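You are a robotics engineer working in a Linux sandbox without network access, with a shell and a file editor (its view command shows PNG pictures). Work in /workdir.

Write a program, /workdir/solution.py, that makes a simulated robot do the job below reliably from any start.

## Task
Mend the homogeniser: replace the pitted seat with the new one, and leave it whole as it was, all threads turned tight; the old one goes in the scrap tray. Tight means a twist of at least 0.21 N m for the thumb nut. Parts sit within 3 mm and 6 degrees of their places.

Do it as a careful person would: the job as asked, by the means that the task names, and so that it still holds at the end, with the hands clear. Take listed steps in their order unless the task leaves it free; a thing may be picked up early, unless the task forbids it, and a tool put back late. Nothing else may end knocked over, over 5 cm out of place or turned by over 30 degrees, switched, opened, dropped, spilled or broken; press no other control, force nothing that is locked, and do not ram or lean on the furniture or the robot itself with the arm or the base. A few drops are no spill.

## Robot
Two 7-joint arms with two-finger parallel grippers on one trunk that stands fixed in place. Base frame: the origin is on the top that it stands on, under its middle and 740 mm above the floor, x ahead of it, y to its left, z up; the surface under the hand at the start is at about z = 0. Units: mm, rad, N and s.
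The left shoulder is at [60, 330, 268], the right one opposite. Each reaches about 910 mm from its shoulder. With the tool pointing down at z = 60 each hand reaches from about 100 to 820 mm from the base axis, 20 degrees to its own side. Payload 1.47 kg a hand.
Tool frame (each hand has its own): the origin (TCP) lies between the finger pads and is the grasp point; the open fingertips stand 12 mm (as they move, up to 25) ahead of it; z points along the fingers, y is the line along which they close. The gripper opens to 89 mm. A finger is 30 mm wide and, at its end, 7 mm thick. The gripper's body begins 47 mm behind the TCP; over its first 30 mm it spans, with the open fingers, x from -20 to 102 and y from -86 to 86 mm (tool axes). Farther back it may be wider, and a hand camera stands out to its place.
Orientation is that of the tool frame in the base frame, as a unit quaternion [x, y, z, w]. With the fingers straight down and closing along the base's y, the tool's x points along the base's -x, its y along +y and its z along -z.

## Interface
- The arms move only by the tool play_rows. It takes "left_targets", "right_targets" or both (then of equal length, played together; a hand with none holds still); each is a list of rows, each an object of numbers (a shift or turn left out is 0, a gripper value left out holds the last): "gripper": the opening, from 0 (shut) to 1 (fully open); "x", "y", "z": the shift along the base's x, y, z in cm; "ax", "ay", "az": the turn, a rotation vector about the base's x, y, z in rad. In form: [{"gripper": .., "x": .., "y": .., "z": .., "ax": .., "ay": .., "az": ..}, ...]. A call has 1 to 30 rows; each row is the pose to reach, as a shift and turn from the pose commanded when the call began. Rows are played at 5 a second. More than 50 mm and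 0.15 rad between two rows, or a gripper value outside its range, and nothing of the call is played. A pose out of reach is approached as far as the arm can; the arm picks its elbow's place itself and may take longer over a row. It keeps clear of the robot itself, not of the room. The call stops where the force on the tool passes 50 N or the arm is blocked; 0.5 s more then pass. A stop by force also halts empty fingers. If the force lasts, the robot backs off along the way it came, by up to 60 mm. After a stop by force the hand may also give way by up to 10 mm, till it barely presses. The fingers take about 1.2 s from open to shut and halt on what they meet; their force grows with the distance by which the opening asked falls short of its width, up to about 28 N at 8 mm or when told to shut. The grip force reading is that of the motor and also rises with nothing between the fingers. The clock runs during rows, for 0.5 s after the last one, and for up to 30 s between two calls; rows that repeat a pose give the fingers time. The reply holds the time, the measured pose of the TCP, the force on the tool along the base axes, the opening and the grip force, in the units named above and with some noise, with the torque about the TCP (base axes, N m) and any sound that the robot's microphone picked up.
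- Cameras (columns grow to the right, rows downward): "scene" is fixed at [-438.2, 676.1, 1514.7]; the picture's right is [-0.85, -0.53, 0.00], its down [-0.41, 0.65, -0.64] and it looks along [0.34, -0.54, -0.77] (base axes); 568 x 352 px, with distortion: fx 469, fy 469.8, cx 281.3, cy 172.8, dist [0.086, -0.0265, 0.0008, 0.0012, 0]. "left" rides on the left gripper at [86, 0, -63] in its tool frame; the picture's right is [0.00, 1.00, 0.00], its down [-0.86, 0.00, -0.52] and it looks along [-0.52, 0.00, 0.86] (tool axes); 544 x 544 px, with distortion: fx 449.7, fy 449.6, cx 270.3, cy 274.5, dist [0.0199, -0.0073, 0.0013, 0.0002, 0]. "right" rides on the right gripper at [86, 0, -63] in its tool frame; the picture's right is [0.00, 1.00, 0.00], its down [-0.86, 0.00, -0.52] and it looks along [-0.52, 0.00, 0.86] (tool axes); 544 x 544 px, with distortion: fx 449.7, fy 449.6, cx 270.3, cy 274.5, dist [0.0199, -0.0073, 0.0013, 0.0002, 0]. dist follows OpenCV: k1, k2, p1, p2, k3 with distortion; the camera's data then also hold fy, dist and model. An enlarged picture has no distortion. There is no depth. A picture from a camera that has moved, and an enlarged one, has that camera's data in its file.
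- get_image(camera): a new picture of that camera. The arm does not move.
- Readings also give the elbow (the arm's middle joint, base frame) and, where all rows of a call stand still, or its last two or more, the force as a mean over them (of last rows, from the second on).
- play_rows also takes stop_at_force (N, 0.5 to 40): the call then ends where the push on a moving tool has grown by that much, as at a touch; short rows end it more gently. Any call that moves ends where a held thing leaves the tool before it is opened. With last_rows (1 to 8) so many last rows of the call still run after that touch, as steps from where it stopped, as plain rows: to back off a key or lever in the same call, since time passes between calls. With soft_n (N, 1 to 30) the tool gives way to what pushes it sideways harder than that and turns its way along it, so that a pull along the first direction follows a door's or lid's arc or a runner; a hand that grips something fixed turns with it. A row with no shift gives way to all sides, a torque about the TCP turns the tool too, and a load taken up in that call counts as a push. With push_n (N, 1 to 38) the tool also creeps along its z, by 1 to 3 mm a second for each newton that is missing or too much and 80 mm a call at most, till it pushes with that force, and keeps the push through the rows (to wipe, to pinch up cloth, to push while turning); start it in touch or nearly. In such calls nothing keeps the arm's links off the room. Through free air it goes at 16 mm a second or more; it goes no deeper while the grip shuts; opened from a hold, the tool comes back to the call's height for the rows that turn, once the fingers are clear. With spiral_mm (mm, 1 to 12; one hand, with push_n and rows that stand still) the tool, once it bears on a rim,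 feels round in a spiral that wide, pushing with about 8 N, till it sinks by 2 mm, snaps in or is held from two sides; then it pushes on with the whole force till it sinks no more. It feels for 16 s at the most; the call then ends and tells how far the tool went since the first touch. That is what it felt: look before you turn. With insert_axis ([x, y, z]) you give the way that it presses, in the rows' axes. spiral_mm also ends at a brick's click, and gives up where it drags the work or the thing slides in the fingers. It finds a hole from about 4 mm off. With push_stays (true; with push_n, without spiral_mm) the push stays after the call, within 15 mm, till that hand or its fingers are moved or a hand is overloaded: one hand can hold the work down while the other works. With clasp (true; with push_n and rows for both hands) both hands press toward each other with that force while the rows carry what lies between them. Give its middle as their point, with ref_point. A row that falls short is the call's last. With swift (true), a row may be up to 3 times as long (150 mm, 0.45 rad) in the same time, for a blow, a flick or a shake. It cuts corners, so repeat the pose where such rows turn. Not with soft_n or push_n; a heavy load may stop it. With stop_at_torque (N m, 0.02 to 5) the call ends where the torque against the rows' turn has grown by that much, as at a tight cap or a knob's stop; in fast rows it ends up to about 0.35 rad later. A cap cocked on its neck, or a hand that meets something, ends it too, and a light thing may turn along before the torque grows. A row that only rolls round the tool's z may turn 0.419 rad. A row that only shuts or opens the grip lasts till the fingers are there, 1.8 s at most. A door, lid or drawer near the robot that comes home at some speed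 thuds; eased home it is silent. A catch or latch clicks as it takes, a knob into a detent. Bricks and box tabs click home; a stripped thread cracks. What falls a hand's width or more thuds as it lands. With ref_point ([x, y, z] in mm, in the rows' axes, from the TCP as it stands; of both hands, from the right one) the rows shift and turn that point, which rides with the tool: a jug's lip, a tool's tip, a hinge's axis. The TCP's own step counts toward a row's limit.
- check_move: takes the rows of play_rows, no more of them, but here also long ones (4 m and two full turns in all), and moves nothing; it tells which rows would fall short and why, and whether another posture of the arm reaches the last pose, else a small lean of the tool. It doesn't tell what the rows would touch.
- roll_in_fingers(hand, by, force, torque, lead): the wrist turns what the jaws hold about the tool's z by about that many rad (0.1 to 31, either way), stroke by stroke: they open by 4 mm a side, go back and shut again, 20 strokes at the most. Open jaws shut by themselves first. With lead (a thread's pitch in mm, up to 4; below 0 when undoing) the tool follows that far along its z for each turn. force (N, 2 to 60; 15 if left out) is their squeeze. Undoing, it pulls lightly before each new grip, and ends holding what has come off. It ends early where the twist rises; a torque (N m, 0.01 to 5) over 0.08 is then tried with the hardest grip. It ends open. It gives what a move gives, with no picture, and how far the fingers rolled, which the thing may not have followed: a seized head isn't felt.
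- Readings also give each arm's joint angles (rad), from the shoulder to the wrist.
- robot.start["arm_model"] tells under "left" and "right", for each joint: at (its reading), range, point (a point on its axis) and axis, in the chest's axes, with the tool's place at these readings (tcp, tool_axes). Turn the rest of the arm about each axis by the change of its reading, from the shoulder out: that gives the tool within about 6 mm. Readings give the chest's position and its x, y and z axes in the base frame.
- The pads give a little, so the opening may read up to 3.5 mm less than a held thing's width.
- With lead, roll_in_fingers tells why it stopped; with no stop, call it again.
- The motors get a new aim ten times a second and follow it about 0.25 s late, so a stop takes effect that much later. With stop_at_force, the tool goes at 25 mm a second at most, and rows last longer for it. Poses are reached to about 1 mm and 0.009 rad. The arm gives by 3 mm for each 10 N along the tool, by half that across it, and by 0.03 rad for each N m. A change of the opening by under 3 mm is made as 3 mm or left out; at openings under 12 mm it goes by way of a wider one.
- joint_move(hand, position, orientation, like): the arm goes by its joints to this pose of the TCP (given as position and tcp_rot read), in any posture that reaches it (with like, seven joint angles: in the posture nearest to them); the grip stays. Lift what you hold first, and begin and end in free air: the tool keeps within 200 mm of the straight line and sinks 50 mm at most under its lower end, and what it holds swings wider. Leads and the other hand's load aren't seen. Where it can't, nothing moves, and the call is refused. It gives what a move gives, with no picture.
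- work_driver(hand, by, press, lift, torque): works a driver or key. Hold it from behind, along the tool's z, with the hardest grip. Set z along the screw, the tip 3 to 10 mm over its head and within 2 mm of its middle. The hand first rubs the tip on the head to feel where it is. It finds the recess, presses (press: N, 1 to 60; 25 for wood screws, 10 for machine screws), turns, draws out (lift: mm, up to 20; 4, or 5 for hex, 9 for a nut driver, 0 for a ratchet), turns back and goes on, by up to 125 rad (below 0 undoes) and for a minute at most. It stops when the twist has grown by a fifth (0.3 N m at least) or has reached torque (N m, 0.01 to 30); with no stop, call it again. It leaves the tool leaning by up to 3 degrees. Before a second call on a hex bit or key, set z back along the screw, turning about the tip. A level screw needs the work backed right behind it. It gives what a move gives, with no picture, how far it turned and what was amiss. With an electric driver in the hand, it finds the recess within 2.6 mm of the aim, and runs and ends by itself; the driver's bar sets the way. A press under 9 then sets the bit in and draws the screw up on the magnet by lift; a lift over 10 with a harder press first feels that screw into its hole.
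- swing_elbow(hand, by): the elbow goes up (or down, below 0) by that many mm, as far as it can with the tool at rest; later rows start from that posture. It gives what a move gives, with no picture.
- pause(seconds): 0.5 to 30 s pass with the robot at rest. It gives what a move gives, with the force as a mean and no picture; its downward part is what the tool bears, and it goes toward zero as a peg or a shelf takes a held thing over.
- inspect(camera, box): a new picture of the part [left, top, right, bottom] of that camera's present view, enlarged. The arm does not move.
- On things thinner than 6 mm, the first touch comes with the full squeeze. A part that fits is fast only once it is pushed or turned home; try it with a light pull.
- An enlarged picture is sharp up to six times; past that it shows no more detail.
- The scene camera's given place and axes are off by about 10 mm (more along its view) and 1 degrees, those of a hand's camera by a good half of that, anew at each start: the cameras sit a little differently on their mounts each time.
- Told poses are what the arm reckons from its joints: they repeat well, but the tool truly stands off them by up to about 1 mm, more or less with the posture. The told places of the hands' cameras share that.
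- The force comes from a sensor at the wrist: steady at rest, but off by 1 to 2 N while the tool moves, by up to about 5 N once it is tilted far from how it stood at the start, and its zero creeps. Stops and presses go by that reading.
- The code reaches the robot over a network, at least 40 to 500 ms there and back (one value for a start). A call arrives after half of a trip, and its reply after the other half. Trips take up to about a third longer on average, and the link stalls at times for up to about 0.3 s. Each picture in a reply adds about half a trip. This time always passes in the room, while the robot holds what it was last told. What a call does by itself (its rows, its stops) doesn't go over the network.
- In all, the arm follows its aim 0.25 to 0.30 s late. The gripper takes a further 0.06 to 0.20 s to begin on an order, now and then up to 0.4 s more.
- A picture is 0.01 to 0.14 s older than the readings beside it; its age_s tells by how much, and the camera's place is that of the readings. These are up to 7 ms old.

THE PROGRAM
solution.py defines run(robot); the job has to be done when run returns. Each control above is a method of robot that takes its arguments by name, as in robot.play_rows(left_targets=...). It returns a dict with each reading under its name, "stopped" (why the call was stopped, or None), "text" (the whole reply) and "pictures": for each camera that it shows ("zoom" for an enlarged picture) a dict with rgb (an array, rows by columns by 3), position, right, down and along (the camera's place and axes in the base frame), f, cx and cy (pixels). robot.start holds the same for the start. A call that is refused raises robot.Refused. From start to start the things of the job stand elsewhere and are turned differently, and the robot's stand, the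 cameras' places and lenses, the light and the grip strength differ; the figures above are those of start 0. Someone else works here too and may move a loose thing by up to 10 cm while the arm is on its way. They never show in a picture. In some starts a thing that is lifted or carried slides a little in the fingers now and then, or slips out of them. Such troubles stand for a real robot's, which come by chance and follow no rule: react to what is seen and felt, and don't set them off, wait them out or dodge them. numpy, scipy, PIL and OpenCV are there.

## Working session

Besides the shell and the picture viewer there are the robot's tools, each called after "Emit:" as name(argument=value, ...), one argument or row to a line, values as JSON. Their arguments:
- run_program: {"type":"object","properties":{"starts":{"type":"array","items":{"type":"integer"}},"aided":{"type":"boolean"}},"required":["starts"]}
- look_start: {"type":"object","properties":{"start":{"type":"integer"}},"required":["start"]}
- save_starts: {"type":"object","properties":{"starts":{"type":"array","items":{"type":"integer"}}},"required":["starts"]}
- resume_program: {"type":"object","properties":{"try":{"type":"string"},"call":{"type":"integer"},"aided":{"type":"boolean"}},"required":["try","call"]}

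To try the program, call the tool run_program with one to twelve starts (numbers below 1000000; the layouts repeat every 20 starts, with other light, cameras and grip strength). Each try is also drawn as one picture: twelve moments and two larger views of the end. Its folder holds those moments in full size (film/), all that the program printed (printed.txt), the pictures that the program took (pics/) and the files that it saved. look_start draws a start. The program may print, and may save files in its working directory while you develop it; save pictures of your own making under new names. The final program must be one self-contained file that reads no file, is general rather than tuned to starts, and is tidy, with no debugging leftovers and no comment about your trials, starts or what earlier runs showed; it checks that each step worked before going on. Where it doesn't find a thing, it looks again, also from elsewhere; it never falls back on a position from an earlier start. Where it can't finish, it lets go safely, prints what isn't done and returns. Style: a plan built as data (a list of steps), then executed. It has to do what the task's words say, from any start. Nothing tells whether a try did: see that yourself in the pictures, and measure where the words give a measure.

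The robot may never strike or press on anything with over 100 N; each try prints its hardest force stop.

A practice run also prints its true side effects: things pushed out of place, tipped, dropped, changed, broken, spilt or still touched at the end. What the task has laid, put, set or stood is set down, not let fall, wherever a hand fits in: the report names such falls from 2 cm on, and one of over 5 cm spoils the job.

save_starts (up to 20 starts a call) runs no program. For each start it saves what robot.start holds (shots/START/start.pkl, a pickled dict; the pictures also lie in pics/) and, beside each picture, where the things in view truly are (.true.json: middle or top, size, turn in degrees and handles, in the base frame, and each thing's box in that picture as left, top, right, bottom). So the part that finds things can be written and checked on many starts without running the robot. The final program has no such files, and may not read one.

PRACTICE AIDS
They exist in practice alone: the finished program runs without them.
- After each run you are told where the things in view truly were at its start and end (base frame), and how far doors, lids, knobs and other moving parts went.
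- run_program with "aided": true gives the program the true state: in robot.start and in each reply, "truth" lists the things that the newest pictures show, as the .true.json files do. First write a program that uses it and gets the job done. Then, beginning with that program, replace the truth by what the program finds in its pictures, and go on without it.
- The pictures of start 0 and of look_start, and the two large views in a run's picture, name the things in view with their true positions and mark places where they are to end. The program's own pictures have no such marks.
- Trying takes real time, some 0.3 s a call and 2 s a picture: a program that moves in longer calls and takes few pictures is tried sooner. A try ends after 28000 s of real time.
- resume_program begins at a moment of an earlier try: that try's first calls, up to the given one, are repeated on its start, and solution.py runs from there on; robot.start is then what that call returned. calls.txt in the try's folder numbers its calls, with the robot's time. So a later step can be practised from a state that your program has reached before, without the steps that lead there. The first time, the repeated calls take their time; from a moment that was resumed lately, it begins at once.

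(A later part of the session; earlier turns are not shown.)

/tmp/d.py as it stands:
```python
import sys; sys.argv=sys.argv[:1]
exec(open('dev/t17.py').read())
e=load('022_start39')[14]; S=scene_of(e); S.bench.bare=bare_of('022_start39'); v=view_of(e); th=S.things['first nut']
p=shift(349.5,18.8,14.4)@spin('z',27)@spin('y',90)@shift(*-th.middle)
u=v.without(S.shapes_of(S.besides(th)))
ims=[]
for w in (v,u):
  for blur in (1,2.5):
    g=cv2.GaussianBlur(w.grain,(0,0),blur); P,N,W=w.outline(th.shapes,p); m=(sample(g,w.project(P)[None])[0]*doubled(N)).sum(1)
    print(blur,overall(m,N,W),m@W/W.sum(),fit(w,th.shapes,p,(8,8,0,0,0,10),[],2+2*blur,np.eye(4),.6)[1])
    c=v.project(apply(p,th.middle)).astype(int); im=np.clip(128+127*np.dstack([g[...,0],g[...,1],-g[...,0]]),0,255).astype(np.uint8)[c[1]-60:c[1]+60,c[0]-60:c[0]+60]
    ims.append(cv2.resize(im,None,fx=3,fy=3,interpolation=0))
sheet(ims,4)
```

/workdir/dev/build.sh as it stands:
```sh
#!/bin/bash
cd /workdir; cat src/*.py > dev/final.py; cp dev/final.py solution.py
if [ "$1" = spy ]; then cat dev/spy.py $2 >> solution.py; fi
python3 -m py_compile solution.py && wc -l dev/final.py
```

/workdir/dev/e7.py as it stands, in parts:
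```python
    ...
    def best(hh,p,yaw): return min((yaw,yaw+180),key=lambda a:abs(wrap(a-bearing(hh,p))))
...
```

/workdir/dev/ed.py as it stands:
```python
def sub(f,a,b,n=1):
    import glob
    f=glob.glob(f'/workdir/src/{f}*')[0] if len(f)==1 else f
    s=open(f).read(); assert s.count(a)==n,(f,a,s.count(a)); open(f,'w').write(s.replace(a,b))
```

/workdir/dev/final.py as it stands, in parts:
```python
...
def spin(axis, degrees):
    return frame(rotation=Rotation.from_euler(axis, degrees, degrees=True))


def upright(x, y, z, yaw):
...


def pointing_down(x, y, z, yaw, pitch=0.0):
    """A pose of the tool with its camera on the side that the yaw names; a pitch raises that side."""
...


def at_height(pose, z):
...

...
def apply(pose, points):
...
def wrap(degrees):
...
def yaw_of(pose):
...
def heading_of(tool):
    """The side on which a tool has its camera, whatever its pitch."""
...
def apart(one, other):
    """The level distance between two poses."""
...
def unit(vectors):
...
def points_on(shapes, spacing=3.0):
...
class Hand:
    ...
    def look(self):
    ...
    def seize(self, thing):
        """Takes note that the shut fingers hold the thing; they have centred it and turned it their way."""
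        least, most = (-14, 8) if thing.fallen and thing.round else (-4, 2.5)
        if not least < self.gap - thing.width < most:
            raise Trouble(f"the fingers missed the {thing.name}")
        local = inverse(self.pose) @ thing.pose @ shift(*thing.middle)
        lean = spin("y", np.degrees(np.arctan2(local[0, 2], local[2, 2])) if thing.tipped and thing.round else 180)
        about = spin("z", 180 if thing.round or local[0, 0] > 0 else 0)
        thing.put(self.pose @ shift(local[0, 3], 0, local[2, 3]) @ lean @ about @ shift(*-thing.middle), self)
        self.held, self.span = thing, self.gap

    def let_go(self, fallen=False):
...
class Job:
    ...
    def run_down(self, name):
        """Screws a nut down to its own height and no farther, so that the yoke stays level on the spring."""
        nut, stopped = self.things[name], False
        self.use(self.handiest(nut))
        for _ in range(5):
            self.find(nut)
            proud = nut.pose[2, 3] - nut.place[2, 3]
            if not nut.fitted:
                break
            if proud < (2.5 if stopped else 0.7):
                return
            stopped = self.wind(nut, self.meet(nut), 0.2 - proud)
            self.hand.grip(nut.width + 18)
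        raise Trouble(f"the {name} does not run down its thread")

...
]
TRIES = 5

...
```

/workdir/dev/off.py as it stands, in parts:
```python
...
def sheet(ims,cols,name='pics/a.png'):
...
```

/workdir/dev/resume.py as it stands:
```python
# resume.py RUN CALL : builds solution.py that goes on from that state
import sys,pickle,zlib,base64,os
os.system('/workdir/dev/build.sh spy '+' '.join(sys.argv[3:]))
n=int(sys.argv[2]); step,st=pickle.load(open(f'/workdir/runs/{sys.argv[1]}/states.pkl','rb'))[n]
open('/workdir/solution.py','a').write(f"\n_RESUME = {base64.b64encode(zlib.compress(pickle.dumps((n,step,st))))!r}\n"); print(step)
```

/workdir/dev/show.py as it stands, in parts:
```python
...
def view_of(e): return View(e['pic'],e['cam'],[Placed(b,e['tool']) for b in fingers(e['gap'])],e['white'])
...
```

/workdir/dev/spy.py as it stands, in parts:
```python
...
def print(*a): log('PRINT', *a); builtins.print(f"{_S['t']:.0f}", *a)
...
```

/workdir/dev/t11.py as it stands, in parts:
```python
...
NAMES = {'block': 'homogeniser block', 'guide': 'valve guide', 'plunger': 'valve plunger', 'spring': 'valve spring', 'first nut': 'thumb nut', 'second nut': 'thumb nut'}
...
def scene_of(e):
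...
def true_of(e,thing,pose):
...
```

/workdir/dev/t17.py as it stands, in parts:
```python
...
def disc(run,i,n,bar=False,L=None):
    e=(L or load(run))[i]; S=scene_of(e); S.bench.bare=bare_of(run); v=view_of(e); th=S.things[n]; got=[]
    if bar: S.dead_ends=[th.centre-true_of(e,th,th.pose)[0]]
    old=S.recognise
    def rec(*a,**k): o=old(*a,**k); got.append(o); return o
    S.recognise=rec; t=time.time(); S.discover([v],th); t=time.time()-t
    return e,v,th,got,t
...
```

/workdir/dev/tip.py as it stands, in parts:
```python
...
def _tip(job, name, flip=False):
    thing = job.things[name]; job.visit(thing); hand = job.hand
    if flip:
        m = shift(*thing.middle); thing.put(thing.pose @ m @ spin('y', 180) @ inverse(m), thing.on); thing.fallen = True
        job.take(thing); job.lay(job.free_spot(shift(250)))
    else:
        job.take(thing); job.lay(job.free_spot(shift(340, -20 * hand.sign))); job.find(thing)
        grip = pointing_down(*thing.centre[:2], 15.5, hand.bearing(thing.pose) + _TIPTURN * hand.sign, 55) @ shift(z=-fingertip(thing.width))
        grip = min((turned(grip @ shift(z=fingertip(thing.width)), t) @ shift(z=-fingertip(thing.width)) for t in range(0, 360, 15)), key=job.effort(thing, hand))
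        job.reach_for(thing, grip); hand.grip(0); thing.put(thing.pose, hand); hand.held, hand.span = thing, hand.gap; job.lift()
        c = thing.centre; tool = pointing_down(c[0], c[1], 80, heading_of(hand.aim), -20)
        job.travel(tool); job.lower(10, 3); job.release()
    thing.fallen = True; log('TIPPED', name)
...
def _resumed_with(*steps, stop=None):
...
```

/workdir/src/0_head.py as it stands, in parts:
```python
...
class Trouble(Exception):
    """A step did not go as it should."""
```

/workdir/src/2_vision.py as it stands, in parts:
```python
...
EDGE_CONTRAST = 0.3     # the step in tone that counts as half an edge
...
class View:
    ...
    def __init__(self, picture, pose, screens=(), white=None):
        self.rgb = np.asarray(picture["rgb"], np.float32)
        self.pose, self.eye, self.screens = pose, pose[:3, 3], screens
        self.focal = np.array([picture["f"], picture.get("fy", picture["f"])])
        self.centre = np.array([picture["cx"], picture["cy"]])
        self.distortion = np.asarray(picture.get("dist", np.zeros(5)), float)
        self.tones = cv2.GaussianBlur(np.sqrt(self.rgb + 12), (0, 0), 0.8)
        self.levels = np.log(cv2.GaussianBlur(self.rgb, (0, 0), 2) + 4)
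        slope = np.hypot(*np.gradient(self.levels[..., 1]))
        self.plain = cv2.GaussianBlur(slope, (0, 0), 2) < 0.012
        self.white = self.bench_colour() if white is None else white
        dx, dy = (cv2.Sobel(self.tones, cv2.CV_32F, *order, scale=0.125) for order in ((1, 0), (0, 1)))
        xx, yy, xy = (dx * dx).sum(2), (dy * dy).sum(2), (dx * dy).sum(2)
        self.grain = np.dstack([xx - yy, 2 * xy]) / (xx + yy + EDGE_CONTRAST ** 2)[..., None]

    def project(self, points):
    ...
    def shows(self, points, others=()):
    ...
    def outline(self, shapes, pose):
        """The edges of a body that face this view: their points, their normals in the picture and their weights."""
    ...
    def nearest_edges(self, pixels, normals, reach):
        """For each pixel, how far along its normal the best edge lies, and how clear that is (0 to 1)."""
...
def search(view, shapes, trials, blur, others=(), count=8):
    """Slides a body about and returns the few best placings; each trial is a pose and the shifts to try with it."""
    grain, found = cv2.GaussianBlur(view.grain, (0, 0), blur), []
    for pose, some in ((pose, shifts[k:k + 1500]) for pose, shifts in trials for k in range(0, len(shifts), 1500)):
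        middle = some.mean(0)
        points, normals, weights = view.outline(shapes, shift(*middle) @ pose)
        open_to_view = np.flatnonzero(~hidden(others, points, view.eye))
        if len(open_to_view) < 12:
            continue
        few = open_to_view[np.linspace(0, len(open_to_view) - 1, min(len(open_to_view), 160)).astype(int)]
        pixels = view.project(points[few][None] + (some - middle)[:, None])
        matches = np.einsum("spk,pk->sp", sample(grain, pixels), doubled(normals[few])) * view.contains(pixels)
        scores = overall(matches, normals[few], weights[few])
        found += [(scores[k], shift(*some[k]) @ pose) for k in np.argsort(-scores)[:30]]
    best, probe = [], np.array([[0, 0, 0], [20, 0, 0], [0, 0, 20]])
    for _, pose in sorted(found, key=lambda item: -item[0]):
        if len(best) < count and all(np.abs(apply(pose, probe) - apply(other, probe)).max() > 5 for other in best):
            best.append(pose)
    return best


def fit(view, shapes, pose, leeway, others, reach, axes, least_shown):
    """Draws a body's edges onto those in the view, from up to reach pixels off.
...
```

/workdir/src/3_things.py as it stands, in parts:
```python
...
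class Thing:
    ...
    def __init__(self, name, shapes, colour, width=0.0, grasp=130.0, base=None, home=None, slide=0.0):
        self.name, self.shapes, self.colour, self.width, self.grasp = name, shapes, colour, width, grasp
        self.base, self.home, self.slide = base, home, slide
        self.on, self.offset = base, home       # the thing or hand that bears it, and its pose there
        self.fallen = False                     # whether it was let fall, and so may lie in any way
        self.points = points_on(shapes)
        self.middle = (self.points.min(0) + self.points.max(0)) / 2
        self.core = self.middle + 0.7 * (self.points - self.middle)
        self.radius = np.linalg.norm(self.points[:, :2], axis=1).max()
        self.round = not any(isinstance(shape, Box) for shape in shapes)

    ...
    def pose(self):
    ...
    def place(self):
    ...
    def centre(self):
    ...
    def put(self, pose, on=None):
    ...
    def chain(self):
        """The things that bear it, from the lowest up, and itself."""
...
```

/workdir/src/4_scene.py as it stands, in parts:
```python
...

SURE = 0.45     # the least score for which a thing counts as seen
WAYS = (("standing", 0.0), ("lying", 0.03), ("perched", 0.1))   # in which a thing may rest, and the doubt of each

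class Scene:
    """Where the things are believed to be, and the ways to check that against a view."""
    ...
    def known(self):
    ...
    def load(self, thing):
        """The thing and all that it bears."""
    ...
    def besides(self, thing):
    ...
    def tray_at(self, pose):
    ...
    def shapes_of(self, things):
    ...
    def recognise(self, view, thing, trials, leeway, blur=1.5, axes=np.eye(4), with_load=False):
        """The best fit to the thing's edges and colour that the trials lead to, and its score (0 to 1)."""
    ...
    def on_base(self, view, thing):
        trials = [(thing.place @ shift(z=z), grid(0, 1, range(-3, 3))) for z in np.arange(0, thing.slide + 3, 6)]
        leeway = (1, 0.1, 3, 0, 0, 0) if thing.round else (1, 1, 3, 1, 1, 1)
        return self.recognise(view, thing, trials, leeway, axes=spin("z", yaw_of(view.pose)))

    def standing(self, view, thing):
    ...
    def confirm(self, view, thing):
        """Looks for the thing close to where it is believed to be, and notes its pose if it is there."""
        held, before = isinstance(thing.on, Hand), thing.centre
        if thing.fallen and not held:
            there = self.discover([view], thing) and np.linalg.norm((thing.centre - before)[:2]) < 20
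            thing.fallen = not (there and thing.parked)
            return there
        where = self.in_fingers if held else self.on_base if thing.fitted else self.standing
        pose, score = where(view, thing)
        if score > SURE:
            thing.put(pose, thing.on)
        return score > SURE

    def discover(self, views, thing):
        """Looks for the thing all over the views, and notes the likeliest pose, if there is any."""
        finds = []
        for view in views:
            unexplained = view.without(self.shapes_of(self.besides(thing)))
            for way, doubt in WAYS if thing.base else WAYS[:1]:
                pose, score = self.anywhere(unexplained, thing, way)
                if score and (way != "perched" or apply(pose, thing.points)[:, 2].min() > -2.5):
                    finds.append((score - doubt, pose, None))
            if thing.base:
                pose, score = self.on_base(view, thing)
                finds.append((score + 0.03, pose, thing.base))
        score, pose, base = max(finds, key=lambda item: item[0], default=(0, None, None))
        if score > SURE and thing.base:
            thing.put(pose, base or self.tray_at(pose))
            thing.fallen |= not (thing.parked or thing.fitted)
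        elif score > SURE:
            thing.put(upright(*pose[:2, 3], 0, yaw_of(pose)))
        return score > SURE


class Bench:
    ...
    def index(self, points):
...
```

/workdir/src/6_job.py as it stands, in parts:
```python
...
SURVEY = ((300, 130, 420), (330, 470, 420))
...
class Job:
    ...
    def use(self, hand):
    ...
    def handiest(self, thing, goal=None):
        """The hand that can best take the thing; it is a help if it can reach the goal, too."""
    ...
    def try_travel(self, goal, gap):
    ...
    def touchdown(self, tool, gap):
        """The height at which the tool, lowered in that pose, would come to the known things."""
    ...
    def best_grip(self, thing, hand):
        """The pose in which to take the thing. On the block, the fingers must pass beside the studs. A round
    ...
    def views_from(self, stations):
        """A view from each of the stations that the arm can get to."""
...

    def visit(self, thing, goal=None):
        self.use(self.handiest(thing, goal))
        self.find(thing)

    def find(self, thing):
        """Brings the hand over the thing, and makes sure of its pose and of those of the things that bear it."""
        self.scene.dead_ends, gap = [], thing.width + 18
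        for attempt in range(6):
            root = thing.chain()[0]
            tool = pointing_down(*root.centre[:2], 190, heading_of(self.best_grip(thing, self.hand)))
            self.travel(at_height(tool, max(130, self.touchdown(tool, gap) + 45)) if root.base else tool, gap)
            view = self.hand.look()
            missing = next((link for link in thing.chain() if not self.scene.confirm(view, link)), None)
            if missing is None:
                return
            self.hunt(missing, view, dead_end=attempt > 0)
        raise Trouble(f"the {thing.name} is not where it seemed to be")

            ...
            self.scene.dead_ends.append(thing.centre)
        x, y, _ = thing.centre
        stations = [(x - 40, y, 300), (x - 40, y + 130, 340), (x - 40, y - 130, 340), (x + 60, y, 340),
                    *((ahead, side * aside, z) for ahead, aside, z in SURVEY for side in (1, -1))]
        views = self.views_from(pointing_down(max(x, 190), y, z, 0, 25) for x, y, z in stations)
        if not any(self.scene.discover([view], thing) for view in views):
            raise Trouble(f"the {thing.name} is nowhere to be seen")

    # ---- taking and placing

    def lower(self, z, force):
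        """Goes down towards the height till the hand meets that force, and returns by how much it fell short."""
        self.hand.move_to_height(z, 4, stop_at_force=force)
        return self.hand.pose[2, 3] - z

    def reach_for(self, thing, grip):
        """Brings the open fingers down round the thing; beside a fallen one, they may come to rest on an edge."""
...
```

View /workdir/pics/a.png

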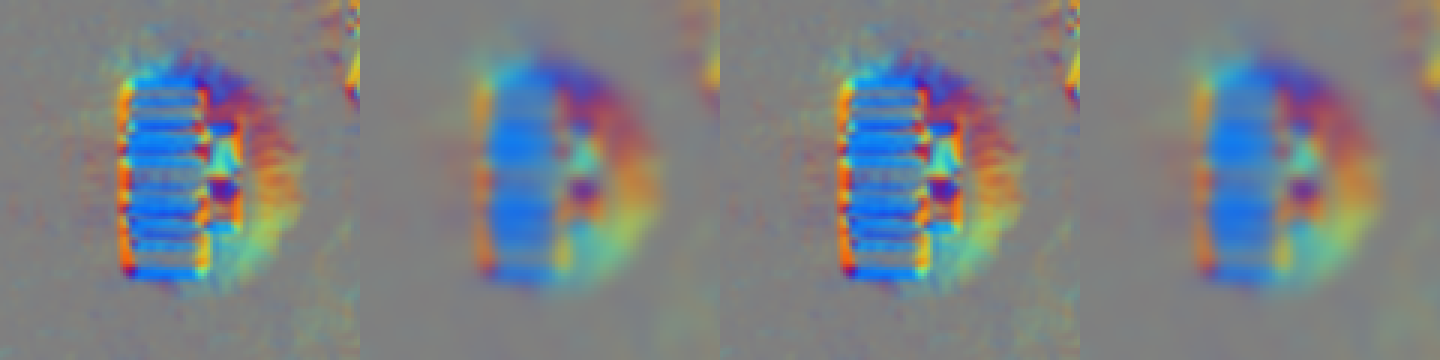

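```bash
cd /workdir; python3 - <<'EOF'
exec(open('dev/ed.py').read())
sub('2','''        self.grain = np.dstack([xx - yy, 2 * xy]) / (xx + yy + EDGE_CONTRAST ** 2)[..., None]
''','''        steep = np.sqrt(xx + yy)
        sharp = 2.5 * np.maximum(steep - cv2.GaussianBlur(steep, (0, 0), 2), 0.05 * steep)     # shadows are soft
        self.grain = unit(np.dstack([xx - yy, 2 * xy])) * (sharp ** 2 / (sharp ** 2 + EDGE_CONTRAST ** 2))[..., None]
''')
EOF
python3 /tmp/d.py; python3 dev/t17.py "022_start39:3:new seat" "022_start39:14:new seat" "022_start39:14:first nut" "022_start39:15:first nut" "022_start39:3:new seat:x" "022_start39:14:first nut:x" "022_start39:4:new seat" "022_start39:5:new seat" "019_start20:29:pitted seat" "019_start20:30:pitted seat" "019_start20:31:pitted seat" "019_start20:34:pitted seat"
```

```text
1 0.3145691373080997 0.29522194137297675 0.5904742604378965
2.5 0.14934715737965779 0.11958606734866455 0.6099188941589344
1 0.3145691373080997 0.29522194137297675 0.5904742604378965
2.5 0.14934715737965779 0.11958606734866455 0.6099188941589344
start39:3:new seat 12s 0.32 t0 e5 | 0.54 t90 e1 | 0.46 t89 e168 | 0.21 t0 e201  true 90
start39:14:new seat 11s 0.30 t0 e5 | 0.49 t90 e0 | 0.40 t66 e43 | 0.19 t0 e198  true 90
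start39:14:first nut 10s 0.29 t0 e8 | 0.61 t90 e1 | 0.21 t42 e90 | -  true 90
start39:15:first nut 9s 0.34 t0 e7 | 0.45 t41 e11 | 0.26 t52 e148 | 0.04 t0 e157  true 0
start39:3:new seat:x 12s 0.24 t0 e75 | 0.28 t90 e16 | 0.46 t89 e168 | 0.21 t0 e201  true 90
start39:14:first nut:x 9s 0.26 t0 e44 | 0.31 t41 e39 | 0.21 t42 e90 | -  true 90
start39:4:new seat 14s 0.16 t0 e139 | 0.14 t41 e294 | 0.24 t87 e205 | 0.42 t0 e200  true 90
start39:5:new seat 16s 0.14 t0 e154 | 0.16 t41 e337 | 0.19 t137 e185 | 0.40 t0 e200  true 90
start20:29:pitted seat 4s - | - | 0.65 t36 e3 | 0.31 t0 e5  true 35
start20:30:pitted seat 2s - | - | 0.42 t37 e3 | 0.37 t0 e4  true 35
start20:31:pitted seat 2s - | - | 0.47 t141 e6 | 0.39 t0 e3  true 35
start20:34:pitted seat 1s - | - | - | -  true 35
```

View /workdir/pics/a.png

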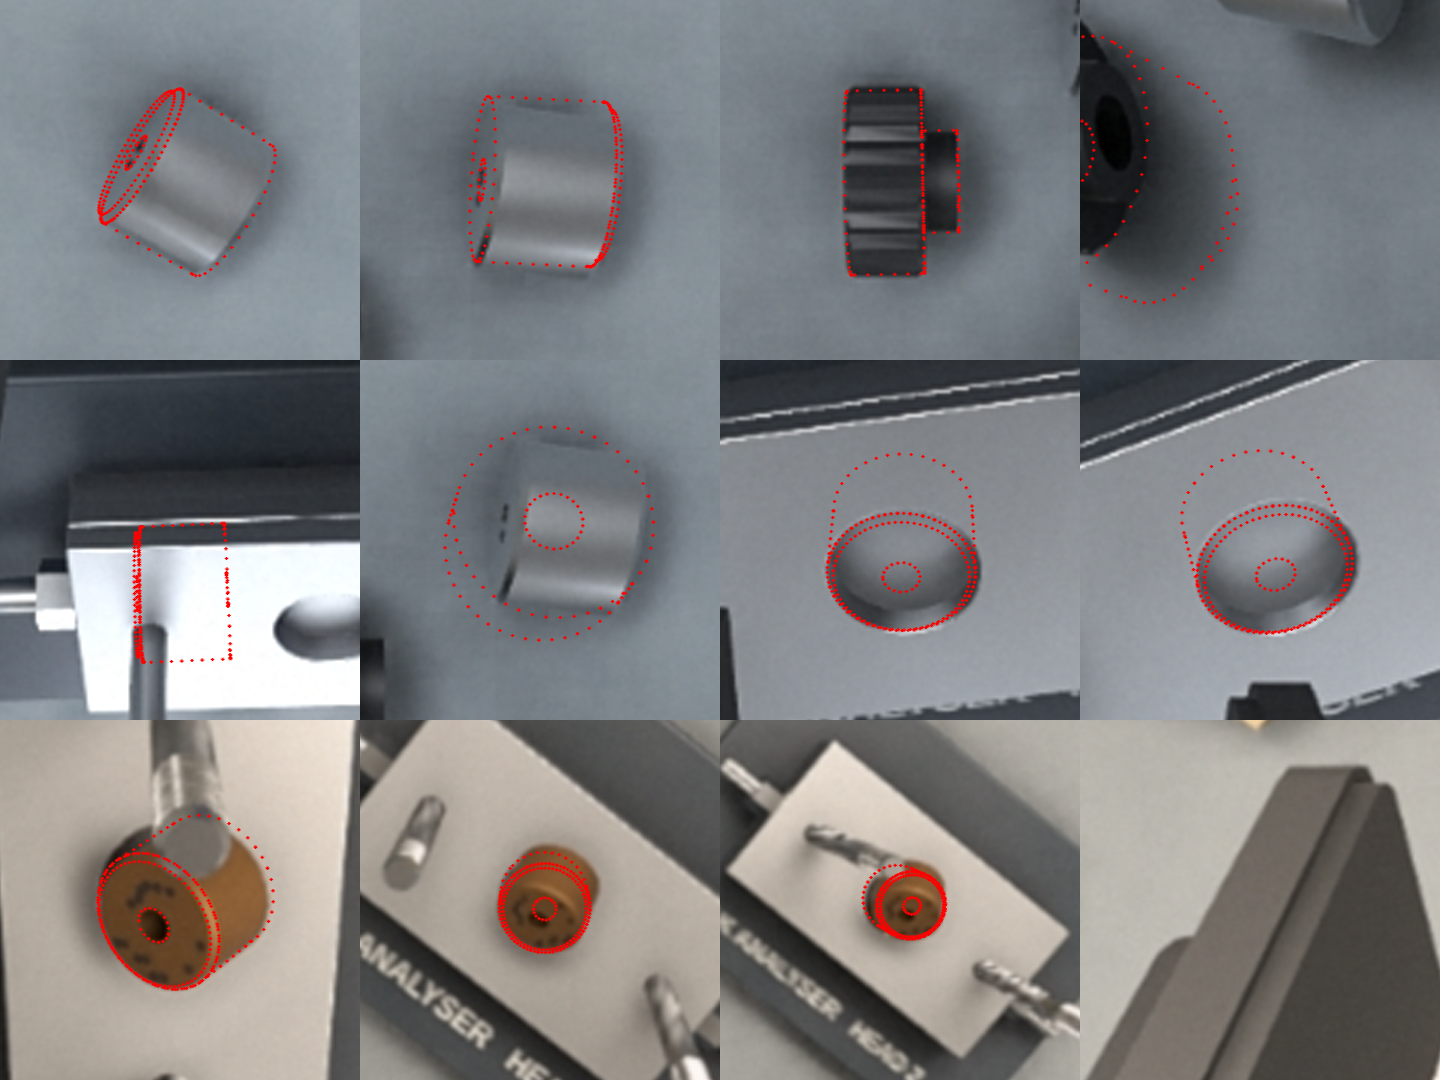

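```bash
cd /workdir; python3 - <<'EOF'
exec(open('dev/ed.py').read())
sub('4','''SURE = 0.45     # the least score for which a thing counts as seen
''','''SURE = 0.42     # the least score for which a thing counts as seen
LIKELY = 0.35   # the least score for which a find is followed up
''')
sub('4','''        return self.recognise(view, thing, trials, leeway, axes=spin("z", yaw_of(view.pose)))
''','''        pose, score = self.recognise(view, thing, trials, leeway, axes=spin("z", yaw_of(view.pose)))
        return pose, score if score and pose[2, 3] > thing.place[2, 3] - 5 else 0.0
''')
sub('4','''        held, before = isinstance(thing.on, Hand), thing.centre
        if thing.fallen and not held:
            there = self.discover([view], thing) and np.linalg.norm((thing.centre - before)[:2]) < 20
            thing.fallen = not (there and thing.parked)
            return there
        where = self.in_fingers if held else''','''        where = self.in_fingers if isinstance(thing.on, Hand) else''')
sub('4','''        if score > SURE and thing.base:
            thing.put(pose, base or self.tray_at(pose))
            thing.fallen |= not (thing.parked or thing.fitted)
        elif score > SURE:
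            thing.put(upright(*pose[:2, 3], 0, yaw_of(pose)))
        return score > SURE
''','''        if score > LIKELY and thing.base:
            thing.put(pose, base or self.tray_at(pose))
            thing.fallen |= not (thing.parked or thing.fitted)
        elif score > LIKELY:
            thing.put(upright(*pose[:2, 3], 0, yaw_of(pose)))
        return score > LIKELY
''')
s=open('src/6_job.py').read()
a=s.index('    def find(self, thing):'); b=s.index('    # ---- taking and placing')
s=s[:a]+'''    def look_at(self, thing):
        """A view from close over the thing, if the arm can get there."""
        root, gap = thing.chain()[0], thing.width + 18
        tool = pointing_down(*root.centre[:2], 190, heading_of(self.best_grip(thing, self.hand)))
        if self.try_travel(at_height(tool, max(130, self.touchdown(tool, gap) + 45)) if root.base else tool, gap):
            return self.hand.look()
        return None

    def visit(self, thing, goal=None, hand=None):
        """Brings a hand over the thing, and makes sure of its pose and of those of the things that bear it."""
        for attempt in range(8):
            self.use(hand or self.handiest(thing, goal))
            view = self.look_at(thing)
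            missing = next((link for link in thing.chain()
                            if link.fallen or not (view and self.scene.confirm(view, link))), None)
            if missing is None:
                return
            before = missing.centre
            if not (view and self.scene.discover([view], missing)):
                self.scene.dead_ends += [before] * (attempt > 0)
                self.hunt(missing)
            elif missing.fallen and np.linalg.norm((missing.centre - before)[:2]) < 20:
                missing.fallen = not missing.parked
                if missing is thing:
                    return
        raise Trouble(f"the {thing.name} is not where it seemed to be")

    def hunt(self, thing):
        """Looks for a thing that is not where it was, from ever farther off."""
        x, y, _ = thing.centre
        stations = [(x - 40, y, 260), (x - 40, y + 130, 320), (x - 40, y - 130, 320), (x + 60, y, 320),
                    *((ahead, side * aside, z) for ahead, aside, z in SURVEY for side in (1, -1))]
        views = self.views_from(pointing_down(max(x, 190), y, z, 0, 25) for x, y, z in stations)
        if not any(self.scene.discover([view], thing) for view in views):
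            self.scene.dead_ends = []
            raise Trouble(f"the {thing.name} is nowhere to be seen")

'''+s[b:]
a=s.index('    def visit(self, thing, goal=None):'); b=s.index('    def look_at(')
s=s[:a]+s[b:]
open('src/6_job.py','w').write(s)
EOF
grep -n "self.find\|self.hunt\|dead_ends" src/*.py dev/tip.py; time python3 dev/t11.py bias 'runs/019_*'
```

```text
src/4_scene.py:14:        self.dead_ends = []     # places where a closer look did not bear out a find
src/4_scene.py:82:        for taken in self.dead_ends + [other.centre for other in self.besides(thing) if other.shapes is thing.shapes]:
src/6_job.py:133:                self.scene.dead_ends += [before] * (attempt > 0)
src/6_job.py:134:                self.hunt(missing)
src/6_job.py:148:            self.scene.dead_ends = []
src/6_job.py:271:                self.hunt(self.block, view)
src/6_job.py:349:                self.hunt(block, view)
src/6_job.py:384:        self.find(thing)
src/6_job.py:400:            self.find(thing)
src/6_job.py:409:            self.find(nut)
block       loose   172 score [0.48 0.73 0.82] err [ 0.16 -0.08 -0.5 ] sd [0.61 0.48 0.  ]
guide       fitted  25 score [0.92 0.93 0.95] err [-0.08  0.01 -0.69] sd [0.45 0.37 0.34]
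guide       held    13 score [0.9  0.92 0.97] err [-0.69 -0.02 -0.54] sd [0.54 0.43 0.33]
guide       loose   13 score [0.67 0.71 0.87] err [ 0.13  0.16 -0.  ] sd [0.51 0.49 0.  ]
new seat    fitted  6 score [0.66 0.72 0.78] err [-0.1  -0.27 -0.38] sd [0.4  0.43 0.63]
new seat    held    6 score [0.81 0.81 0.84] err [-1.53  0.03 -1.15] sd [0.75 0.3  0.74]
new seat    loose   6 score [0.68 0.68 0.74] err [ 0.03  0.25 -0.  ] sd [0.48 0.31 0.  ]
nut         fitted  81 score [0.54 0.7  0.75] err [0.14 0.14 0.05] sd [0.73 0.34 1.07]
nut         held    26 score [0.8  0.82 0.88] err [-0.89  0.02 -0.53] sd [0.55 0.49 0.49]
nut         loose   28 score [0.74 0.8  0.87] err [ 0.03  0.15 -0.5 ] sd [0.45 0.4  0.  ]
pitted seat fitted  27 score [0.3  0.32 0.43] err [-2.36 -1.33 -2.62] sd [1.8  1.08 1.87]
pitted seat held    6 score [0.95 0.95 0.96] err [-1.54  0.32 -1.04] sd [0.49 0.58 0.54]
pitted seat loose   6 score [0.89 0.89 0.9 ] err [-0.06  0.22 -0.  ] sd [0.48 0.32 0.  ]
plunger     fitted  12 score [0.73 0.74 0.78] err [0.16 0.25 0.37] sd [0.42 0.26 0.58]
scrap tray  loose   17 score [0.73 0.78 0.98] err [ 0.4   0.22 -0.5 ] sd [0.53 0.35 0.  ]
spares tray loose   6 score [0.48 0.59 0.76] err [-0.3  -0.65 -0.5 ] sd [1.9  0.73 0.01]
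spring      fitted  6 score [0.59 0.6  0.67] err [0.14 0.25 0.56] sd [0.41 0.35 0.32]
yoke        fitted  19 score [0.62 0.71 0.84] err [-0.44  0.16 -1.09] sd [0.42 0.31 0.52]
yoke        held    13 score [0.85 0.87 0.9 ] err [-0.68  0.03 -0.6 ] sd [0.55 0.59 0.27]
yoke        loose   13 score [0.72 0.76 0.85] err [ 0.01  0.08 -0.  ] sd [0.27 0.36 0.  ]
real	2m13.620s
user	2m12.825s
sys	0m0.352s
```

```bash
cd /workdir; python3 - <<'EOF'
exec(open('dev/ed.py').read())
sub('4','''        self.dead_ends = []     # places where a closer look did not bear out a find
''','')
sub('4','''        for taken in self.dead_ends + [other.centre for other in self.besides(thing) if other.shapes is thing.shapes]:''','''        for taken in thing.dead_ends + [other.centre for other in self.besides(thing) if other.shapes is thing.shapes]:''')
sub('3','''        self.points = points_on(shapes)
''','''        self.dead_ends = []                     # places where it seemed to be, but was not
        self.points = points_on(shapes)
''')
sub('6','''                self.scene.dead_ends += [before] * (attempt > 0)
''','''                missing.dead_ends += [before] * (attempt > 0)
''')
sub('6',"            self.scene.dead_ends = []\n","            thing.dead_ends = []\n")
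sub('6',"def hunt(self, thing):","def hunt(self, thing, *views):")
sub('6','''is not where it was, from ever farther off."""''','''is not where it was, in the given views and then from ever farther off."""''')
sub('6','''        views = self.views_from(pointing_down(max(x, 190), y, z, 0, 25) for x, y, z in stations)
        if not any(self.scene.discover([view], thing) for view in views):''','''        more = self.views_from(pointing_down(max(x, 190), y, z, 0, 25) for x, y, z in stations)
        if not any(self.scene.discover([view], thing) for view in itertools.chain(views, more)):''')
sub('6',"self.find(thing)","self.visit(thing, hand=self.hand)",2)
sub('6','''        self.use(self.handiest(nut))
        for _ in range(5):
            self.find(nut)
''','''        for _ in range(5):
            self.visit(nut)
''')
sub('5','''            raise Trouble(f"the fingers missed the {thing.name}")
''','''            thing.dead_ends += [thing.centre] * thing.fallen
            raise Trouble(f"the fingers missed the {thing.name}")
''')
sub('5','''        self.held, self.span = thing, self.gap
''','''        self.held, self.span, thing.dead_ends = thing, self.gap, []
''')
sub('7',"TRIES = 5","TRIES = 8")
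sub('dev/tip.py',"job.find(thing)","job.visit(thing, hand=hand)")
sub('dev/t17.py',"S.dead_ends=","th.dead_ends=")
EOF
cat > /tmp/d.py <<'EOF'
import sys; sys.argv=sys.argv[:1]
exec(open('dev/t11.py').read())
for run in sorted(glob.glob('runs/019_*')):
    L=load(run[5:])
    for i,e in enumerate(L):
        if e['tag'].startswith(('survey','calib')): continue
        for n in dict.fromkeys(n for n,p,s in e['fits']):
            if n not in ('block','spares tray'): continue
            S=scene_of(e); v=view_of(e); th=S.things[n]; p,s=S.standing(v,th)
            if s<0.66: print(run,i,e['tag'],n,round(s,2),[round(f[2],2) for f in e['fits'] if f[0]==n],true_of(e,th,p)[0])
EOF
python3 /tmp/d.py
```

```text
runs/019_start24 42 fit second nut block 0.61 [np.float64(0.73)] [-0.77 -0.44 -0.5 ]
runs/019_start27 30 fit new seat spares tray 0.48 [np.float64(0.75)] [ 1.25  1.65 -0.5 ]
runs/019_start27 34 fit guide block 0.57 [np.float64(0.61)] [ 0.73 -0.09 -0.5 ]
runs/019_start27 48 fit first nut block 0.65 [np.float64(0.85)] [-1.23 -1.22 -0.5 ]
runs/019_start27 49 run_down first nut block 0.58 [np.float64(0.86)] [-1.61 -1.67 -0.5 ]
runs/019_start27 55 tighten first nut block 0.55 [np.float64(0.67)] [-1.52 -1.46 -0.5 ]
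runs/019_start31 47 fit first nut block 0.52 [np.float64(0.54)] [ 0.09 -0.23 -0.5 ]
runs/019_start31 54 tighten first nut block 0.65 [np.float64(0.65)] [ 0.58 -0.01 -0.5 ]
runs/019_start31 57 inspect yoke first nut second nut block 0.48 [np.float64(0.77)] [-1.32 -1.34 -0.5 ]
runs/019_start38 42 fit second nut block 0.59 [np.float64(0.6)] [ 0.41  0.29 -0.5 ]
runs/019_start39 45 fit first nut block 0.61 [np.float64(0.58)] [-0.56  0.67 -0.5 ]
```

```bash
cd /workdir; cat > /tmp/d2.py <<'EOF'
import sys; sys.argv=sys.argv[:1]
exec(open('dev/t11.py').read())
ims=[]
for run,i,n in (('019_start27',49,'block'),('019_start31',57,'block'),('019_start27',30,'spares tray')):
    e=load(run)[i]; S=scene_of(e); v=view_of(e); th=S.things[n]; p,s=S.standing(v,th); p0=[f for f in e['fits'] if f[0]==n][0][1]
    others=S.shapes_of(o for o in S.known() if o is not th)
    print(run,i,round(s,2),true_of(e,th,p)[0],true_of(e,th,p0)[0],yaw_of(p),yaw_of(p0),'refit old',fit(v,th.shapes,p0,(3,3,0,0,0,3),others,5,np.eye(4),.35)[1])
    P,N,W=v.outline(th.shapes,p); k=v.shows(P,others); px=v.project(P[k]); m,c=v.nearest_edges(px,N[k],1.5); b=np.minimum(c/.5,1)*(abs(m)<1)
    im=v.rgb.astype(np.uint8).copy()
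    for q,bb in zip(px,b): cv2.circle(im,(int(q[0]*4),int(q[1]*4)),5,(int(255*(1-bb)),int(255*bb),0),-1,cv2.LINE_AA,2)
    ims.append(im)
sheet(ims,3)
EOF
python3 /tmp/d2.py
```

```text
019_start27 49 0.58 [-1.61 -1.67 -0.5 ] [-0.04 -0.16 -0.5 ] 43.899622229482546 43.924122260554796 refit old 0.8579210563384876
019_start31 57 0.48 [-1.32 -1.34 -0.5 ] [ 0.11  0.6  -0.5 ] 53.17966062822677 53.19526544522629 refit old 0.7808468238076783
019_start27 30 0.48 [ 1.25  1.65 -0.5 ] [ 0.75  0.38 -0.5 ] 86.98521569900052 88.83424060219257 refit old 0.7974080901203154
```

View /workdir/pics/a.png

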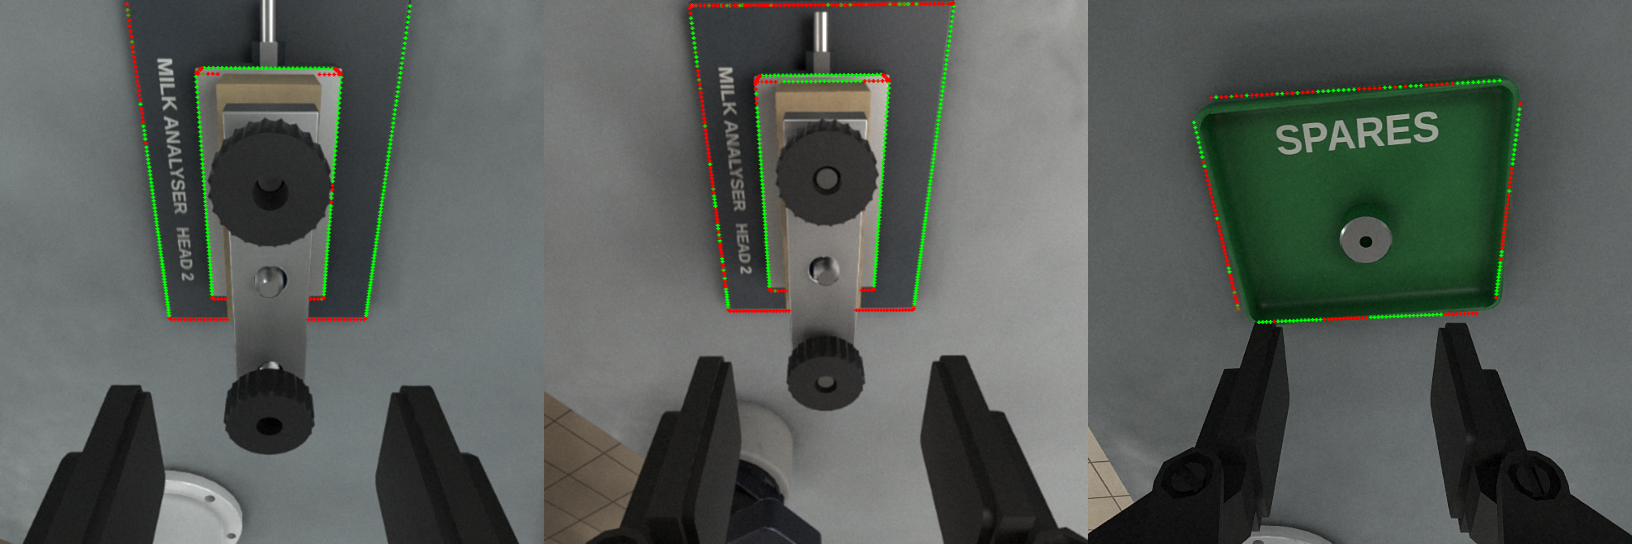

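```bash
cd /workdir; python3 - <<'EOF'
exec(open('dev/ed.py').read())
sub('2','''    best, probe = [], np.array([[0, 0, 0], [20, 0, 0], [0, 0, 20]])
    for _, pose in sorted(found, key=lambda item: -item[0]):
        if len(best) < count and all(np.abs(apply(pose, probe) - apply(other, probe)).max() > 5 for other in best):
            best.append(pose)
    return best
''','''    best, corners = [], points_on(shapes, 20)
    for _, pose in sorted(found, key=lambda item: -item[0]):
        pixels = view.project(apply(pose, corners))
        if all(np.abs(pixels - other).max() > 2.5 * blur for _, other in best):
            best.append((pose, pixels))
        if len(best) == count:
            break
    return [pose for pose, _ in best]
''')
EOF
python3 /tmp/d2.py; (python3 /tmp/d.py > /tmp/o1.txt &) ; python3 dev/t17.py "022_start39:3:new seat" "022_start39:14:new seat" "022_start39:14:first nut" "019_start20:29:pitted seat" "019_start20:30:pitted seat"; sleep 45; cat /tmp/o1.txt
```

```text
019_start27 49 0.86 [-0.04 -0.16 -0.5 ] [-0.04 -0.16 -0.5 ] 43.920021458290904 43.924122260554796 refit old 0.8579210563384876
019_start31 57 0.78 [ 0.12  0.61 -0.5 ] [ 0.11  0.6  -0.5 ] 53.18913726666922 53.19526544522629 refit old 0.7808468238076783
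019_start27 30 0.81 [ 1.36  0.39 -0.5 ] [ 0.75  0.38 -0.5 ] 89.10856841651722 88.83424060219257 refit old 0.7974080901203154
start39:3:new seat 11s 0.33 t0 e5 | 0.62 t90 e1 | 0.23 t29 e158 | 0.21 t0 e201  true 90
start39:14:new seat 10s 0.31 t0 e4 | 0.49 t90 e0 | 0.40 t66 e43 | 0.19 t0 e198  true 90
start39:14:first nut 9s 0.39 t0 e6 | 0.61 t90 e1 | 0.21 t42 e90 | -  true 90
start20:29:pitted seat 3s - | - | 0.65 t36 e3 | 0.31 t0 e5  true 35
start20:30:pitted seat 2s - | - | 0.42 t37 e3 | 0.36 t0 e5  true 35
```

```bash
cd /workdir; sleep 20; cat /tmp/o1.txt; cat > /tmp/s.py <<'EOF'
# survey regression: discover block and trays in the survey views
import sys; R=sys.argv[1:]; sys.argv=sys.argv[:1]
exec(open('dev/t11.py').read())
for run in sorted(r for p in R for r in glob.glob(p)):
    L=[e for e in load(run[5:]) if e['tag'].startswith('survey')]; S=Scene(); V=[view_of(e) for e in L]; out=[]; t0=time.time()
    for n in ('block','scrap tray','spares tray'):
        th=S.things[n]; got=[]; old=Scene.recognise
        S.recognise=lambda *a,**k:(got.append(old(S,*a,**k)),got[-1])[1]
        ok=S.discover(V,th); err,t=true_of(L[-1] if NAMES.get(n,n) in L[-1]['truth'] else load(run[5:])[-1],th,th.pose)
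        false=[s for p,s in got if p is not None and apart(p,th.pose)>25]
        out.append(f"{max(s for p,s in got):.2f}/{max(false,default=0):.2f} e{np.linalg.norm(err[:2]):.0f} y{wrap(2*(yaw_of(th.pose)-t['yaw']))/2:.0f}")
    print(run[5:],' | '.join(out),f'{time.time()-t0:.0f}s',flush=True)
EOF
(python3 /tmp/s.py 'runs/018_*' > /tmp/o2.txt &); python3 /tmp/s.py 'runs/019_*'; cat /tmp/o2.txt
```

```text
019_start20 0.77/0.31 e8 y-0 | 1.00/0.00 e5 y-0 | 0.79/0.10 e17 y0 36s
019_start24 0.85/0.30 e5 y-1 | 1.00/0.37 e4 y-1 | 0.71/0.00 e8 y1 23s
019_start27 0.81/0.35 e3 y0 | 1.00/0.00 e6 y-1 | 0.76/0.00 e5 y-5 25s
019_start28 0.83/0.29 e3 y1 | 1.00/0.00 e3 y-1 | 0.70/0.00 e10 y0 24s
019_start31 0.77/0.33 e7 y0 | 1.00/0.00 e5 y0 | 0.73/0.00 e4 y0 20s
019_start33 0.78/0.31 e4 y0 | 1.00/0.00 e1 y-0 | 0.75/0.00 e8 y0 20s
019_start38 0.76/0.25 e2 y-0 | 1.00/0.00 e2 y0 | 0.70/0.00 e13 y-1 24s
019_start39 0.80/0.35 e4 y-0 | 1.00/0.10 e5 y-0 | 0.72/0.00 e14 y1 23s
018_start1 0.84/0.28 e6 y0 | 1.00/0.00 e4 y-0 | 0.72/0.00 e9 y-0 35s
018_start15 0.75/0.29 e10 y-0 | 1.00/0.00 e5 y-0 | 0.82/0.00 e20 y-1 23s
018_start17 0.84/0.33 e8 y1 | 1.00/0.58 e7 y1 | 0.84/0.00 e16 y1 27s
018_start2 0.84/0.35 e8 y-0 | 0.95/0.00 e12 y0 | 0.75/0.00 e9 y-0 26s
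018_start3 0.81/0.33 e3 y-0 | 1.00/0.00 e4 y1 | 0.76/0.00 e9 y0 20s
018_start9 0.79/0.32 e7 y-0 | 1.00/0.00 e3 y-0 | 0.78/0.00 e9 y-1 24s
```

```bash
cd /workdir; cat /tmp/o1.txt; python3 - <<'EOF'
exec(open('dev/ed.py').read())
sub('4','''        if score > LIKELY and thing.base:
            thing.put(pose, base or self.tray_at(pose))
            thing.fallen |= not (thing.parked or thing.fitted)
        elif score > LIKELY:
            thing.put(upright(*pose[:2, 3], 0, yaw_of(pose)))
        return score > LIKELY
''','''        if score < (LIKELY if thing.base else SURE):
            return False
        if thing.base:
            thing.put(pose, base or self.tray_at(pose))
            thing.fallen |= not (thing.parked or thing.fitted)
        else:
            thing.put(upright(*pose[:2, 3], 0, yaw_of(pose)))
        return True
''')
EOF
cat > /tmp/x.py <<'EOF'
_resumed_with(("tip","new seat"),("ends","new seat"),("tip","first nut"),("tip","second nut"),("tip","second nut","flip"),("ends","second nut"),stop=7)
EOF
cat dev/tip.py /tmp/x.py > /tmp/extra.py; python3 dev/resume.py 019_start39 274 /tmp/extra.py
```

```text
runs/019_start27 34 fit guide block 0.58 [np.float64(0.61)] [ 0.7  -0.07 -0.5 ]
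runs/019_start39 45 fit first nut block 0.61 [np.float64(0.58)] [-0.56  0.67 -0.5 ]
1425 dev/final.py
('fit', 'new seat')
```

Emit:
resume_program(
  try="019_start39",
  call=274,
  aided=true,
)

```text
start 39: the program ran to its end; ended at 903 s after 354 calls; force stops 0; side effects: none; picture: runs/023_start39/film.png
truly, at the start (base frame, mm): homogeniser block middle [157.0, 72.0, 61.0], turned -126.0 degrees; new seat middle [300.0, 306.0, 13.0], turned -93.0 degrees; valve guide middle [157.0, 72.0, 44.0], turned -126.0 degrees; valve plunger middle [157.0, 73.0, 77.0], turned -126.0 degrees; valve spring middle [157.0, 72.0, 82.0], turned -127.0 degrees; yoke middle [157.0, 73.0, 100.0], turned -126.0 degrees; thumb nut middle [181.0, 105.0, 114.0], turned -126.0 degrees; thumb nut middle [133.0, 40.0, 114.0], turned -126.0 degrees; scrap top [323.0, -457.0, 4.0], turned -73.0 degrees; leaflet middle [545.0, -1.0, 133.0], turned -91.0 degrees; scrap tray middle [323.0, -457.0, 9.0], turned -73.0 degrees; spares tray middle [308.0, 305.0, 9.0], turned -93.0 degrees
truly, at the end (base frame, mm): homogeniser block middle [157.0, 72.0, 61.0], turned -126.0 degrees; new seat middle [336.0, -2.0, 12.0], turned -61.0 degrees; valve guide middle [340.0, 120.0, 14.0], turned -127.0 degrees; valve plunger middle [340.0, 121.0, 43.0], turned -126.0 degrees; valve spring middle [340.0, 121.0, 48.0], turned -126.0 degrees; yoke middle [240.0, -120.0, 6.0], turned -126.0 degrees; thumb nut middle [331.0, -108.0, 14.0], turned -73.0 degrees; thumb nut middle [260.0, 4.0, 14.0], turned 90.0 degrees; pitted seat middle [324.0, -458.0, 13.0], turned 167.0 degrees; scrap top [323.0, -457.0, 4.0], turned -73.0 degrees; leaflet middle [545.0,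 -1.0, 133.0], turned -91.0 degrees; spares tray middle [308.0, 305.0, 9.0], turned -93.0 degrees; scrap tray middle [323.0, -457.0, 9.0], turned -73.0 degrees
837 fit new seat: the left hand has no way to [329.  -9. 130.]
863 fit new seat: the left hand has no way to [330. 620. 400.]
877 fit new seat: the left hand has no way to [330. 620. 400.]
881 fit new seat: the left hand has no way to [330. 620. 400.]
885 fit new seat: the left hand has no way to [330. 620. 400.]
889 fit new seat: the left hand has no way to [330. 620. 400.]
893 fit new seat: the left hand has no way to [330. 620. 400.]
897 fit new seat: the left hand has no way to [330. 620. 400.]
901 stand clear : the left hand has no way to [330. 620. 400.]
901 Not done: fit new seat; fit guide; fit plunger; fit spring; fit yoke; fit second nut; fit first nut
```

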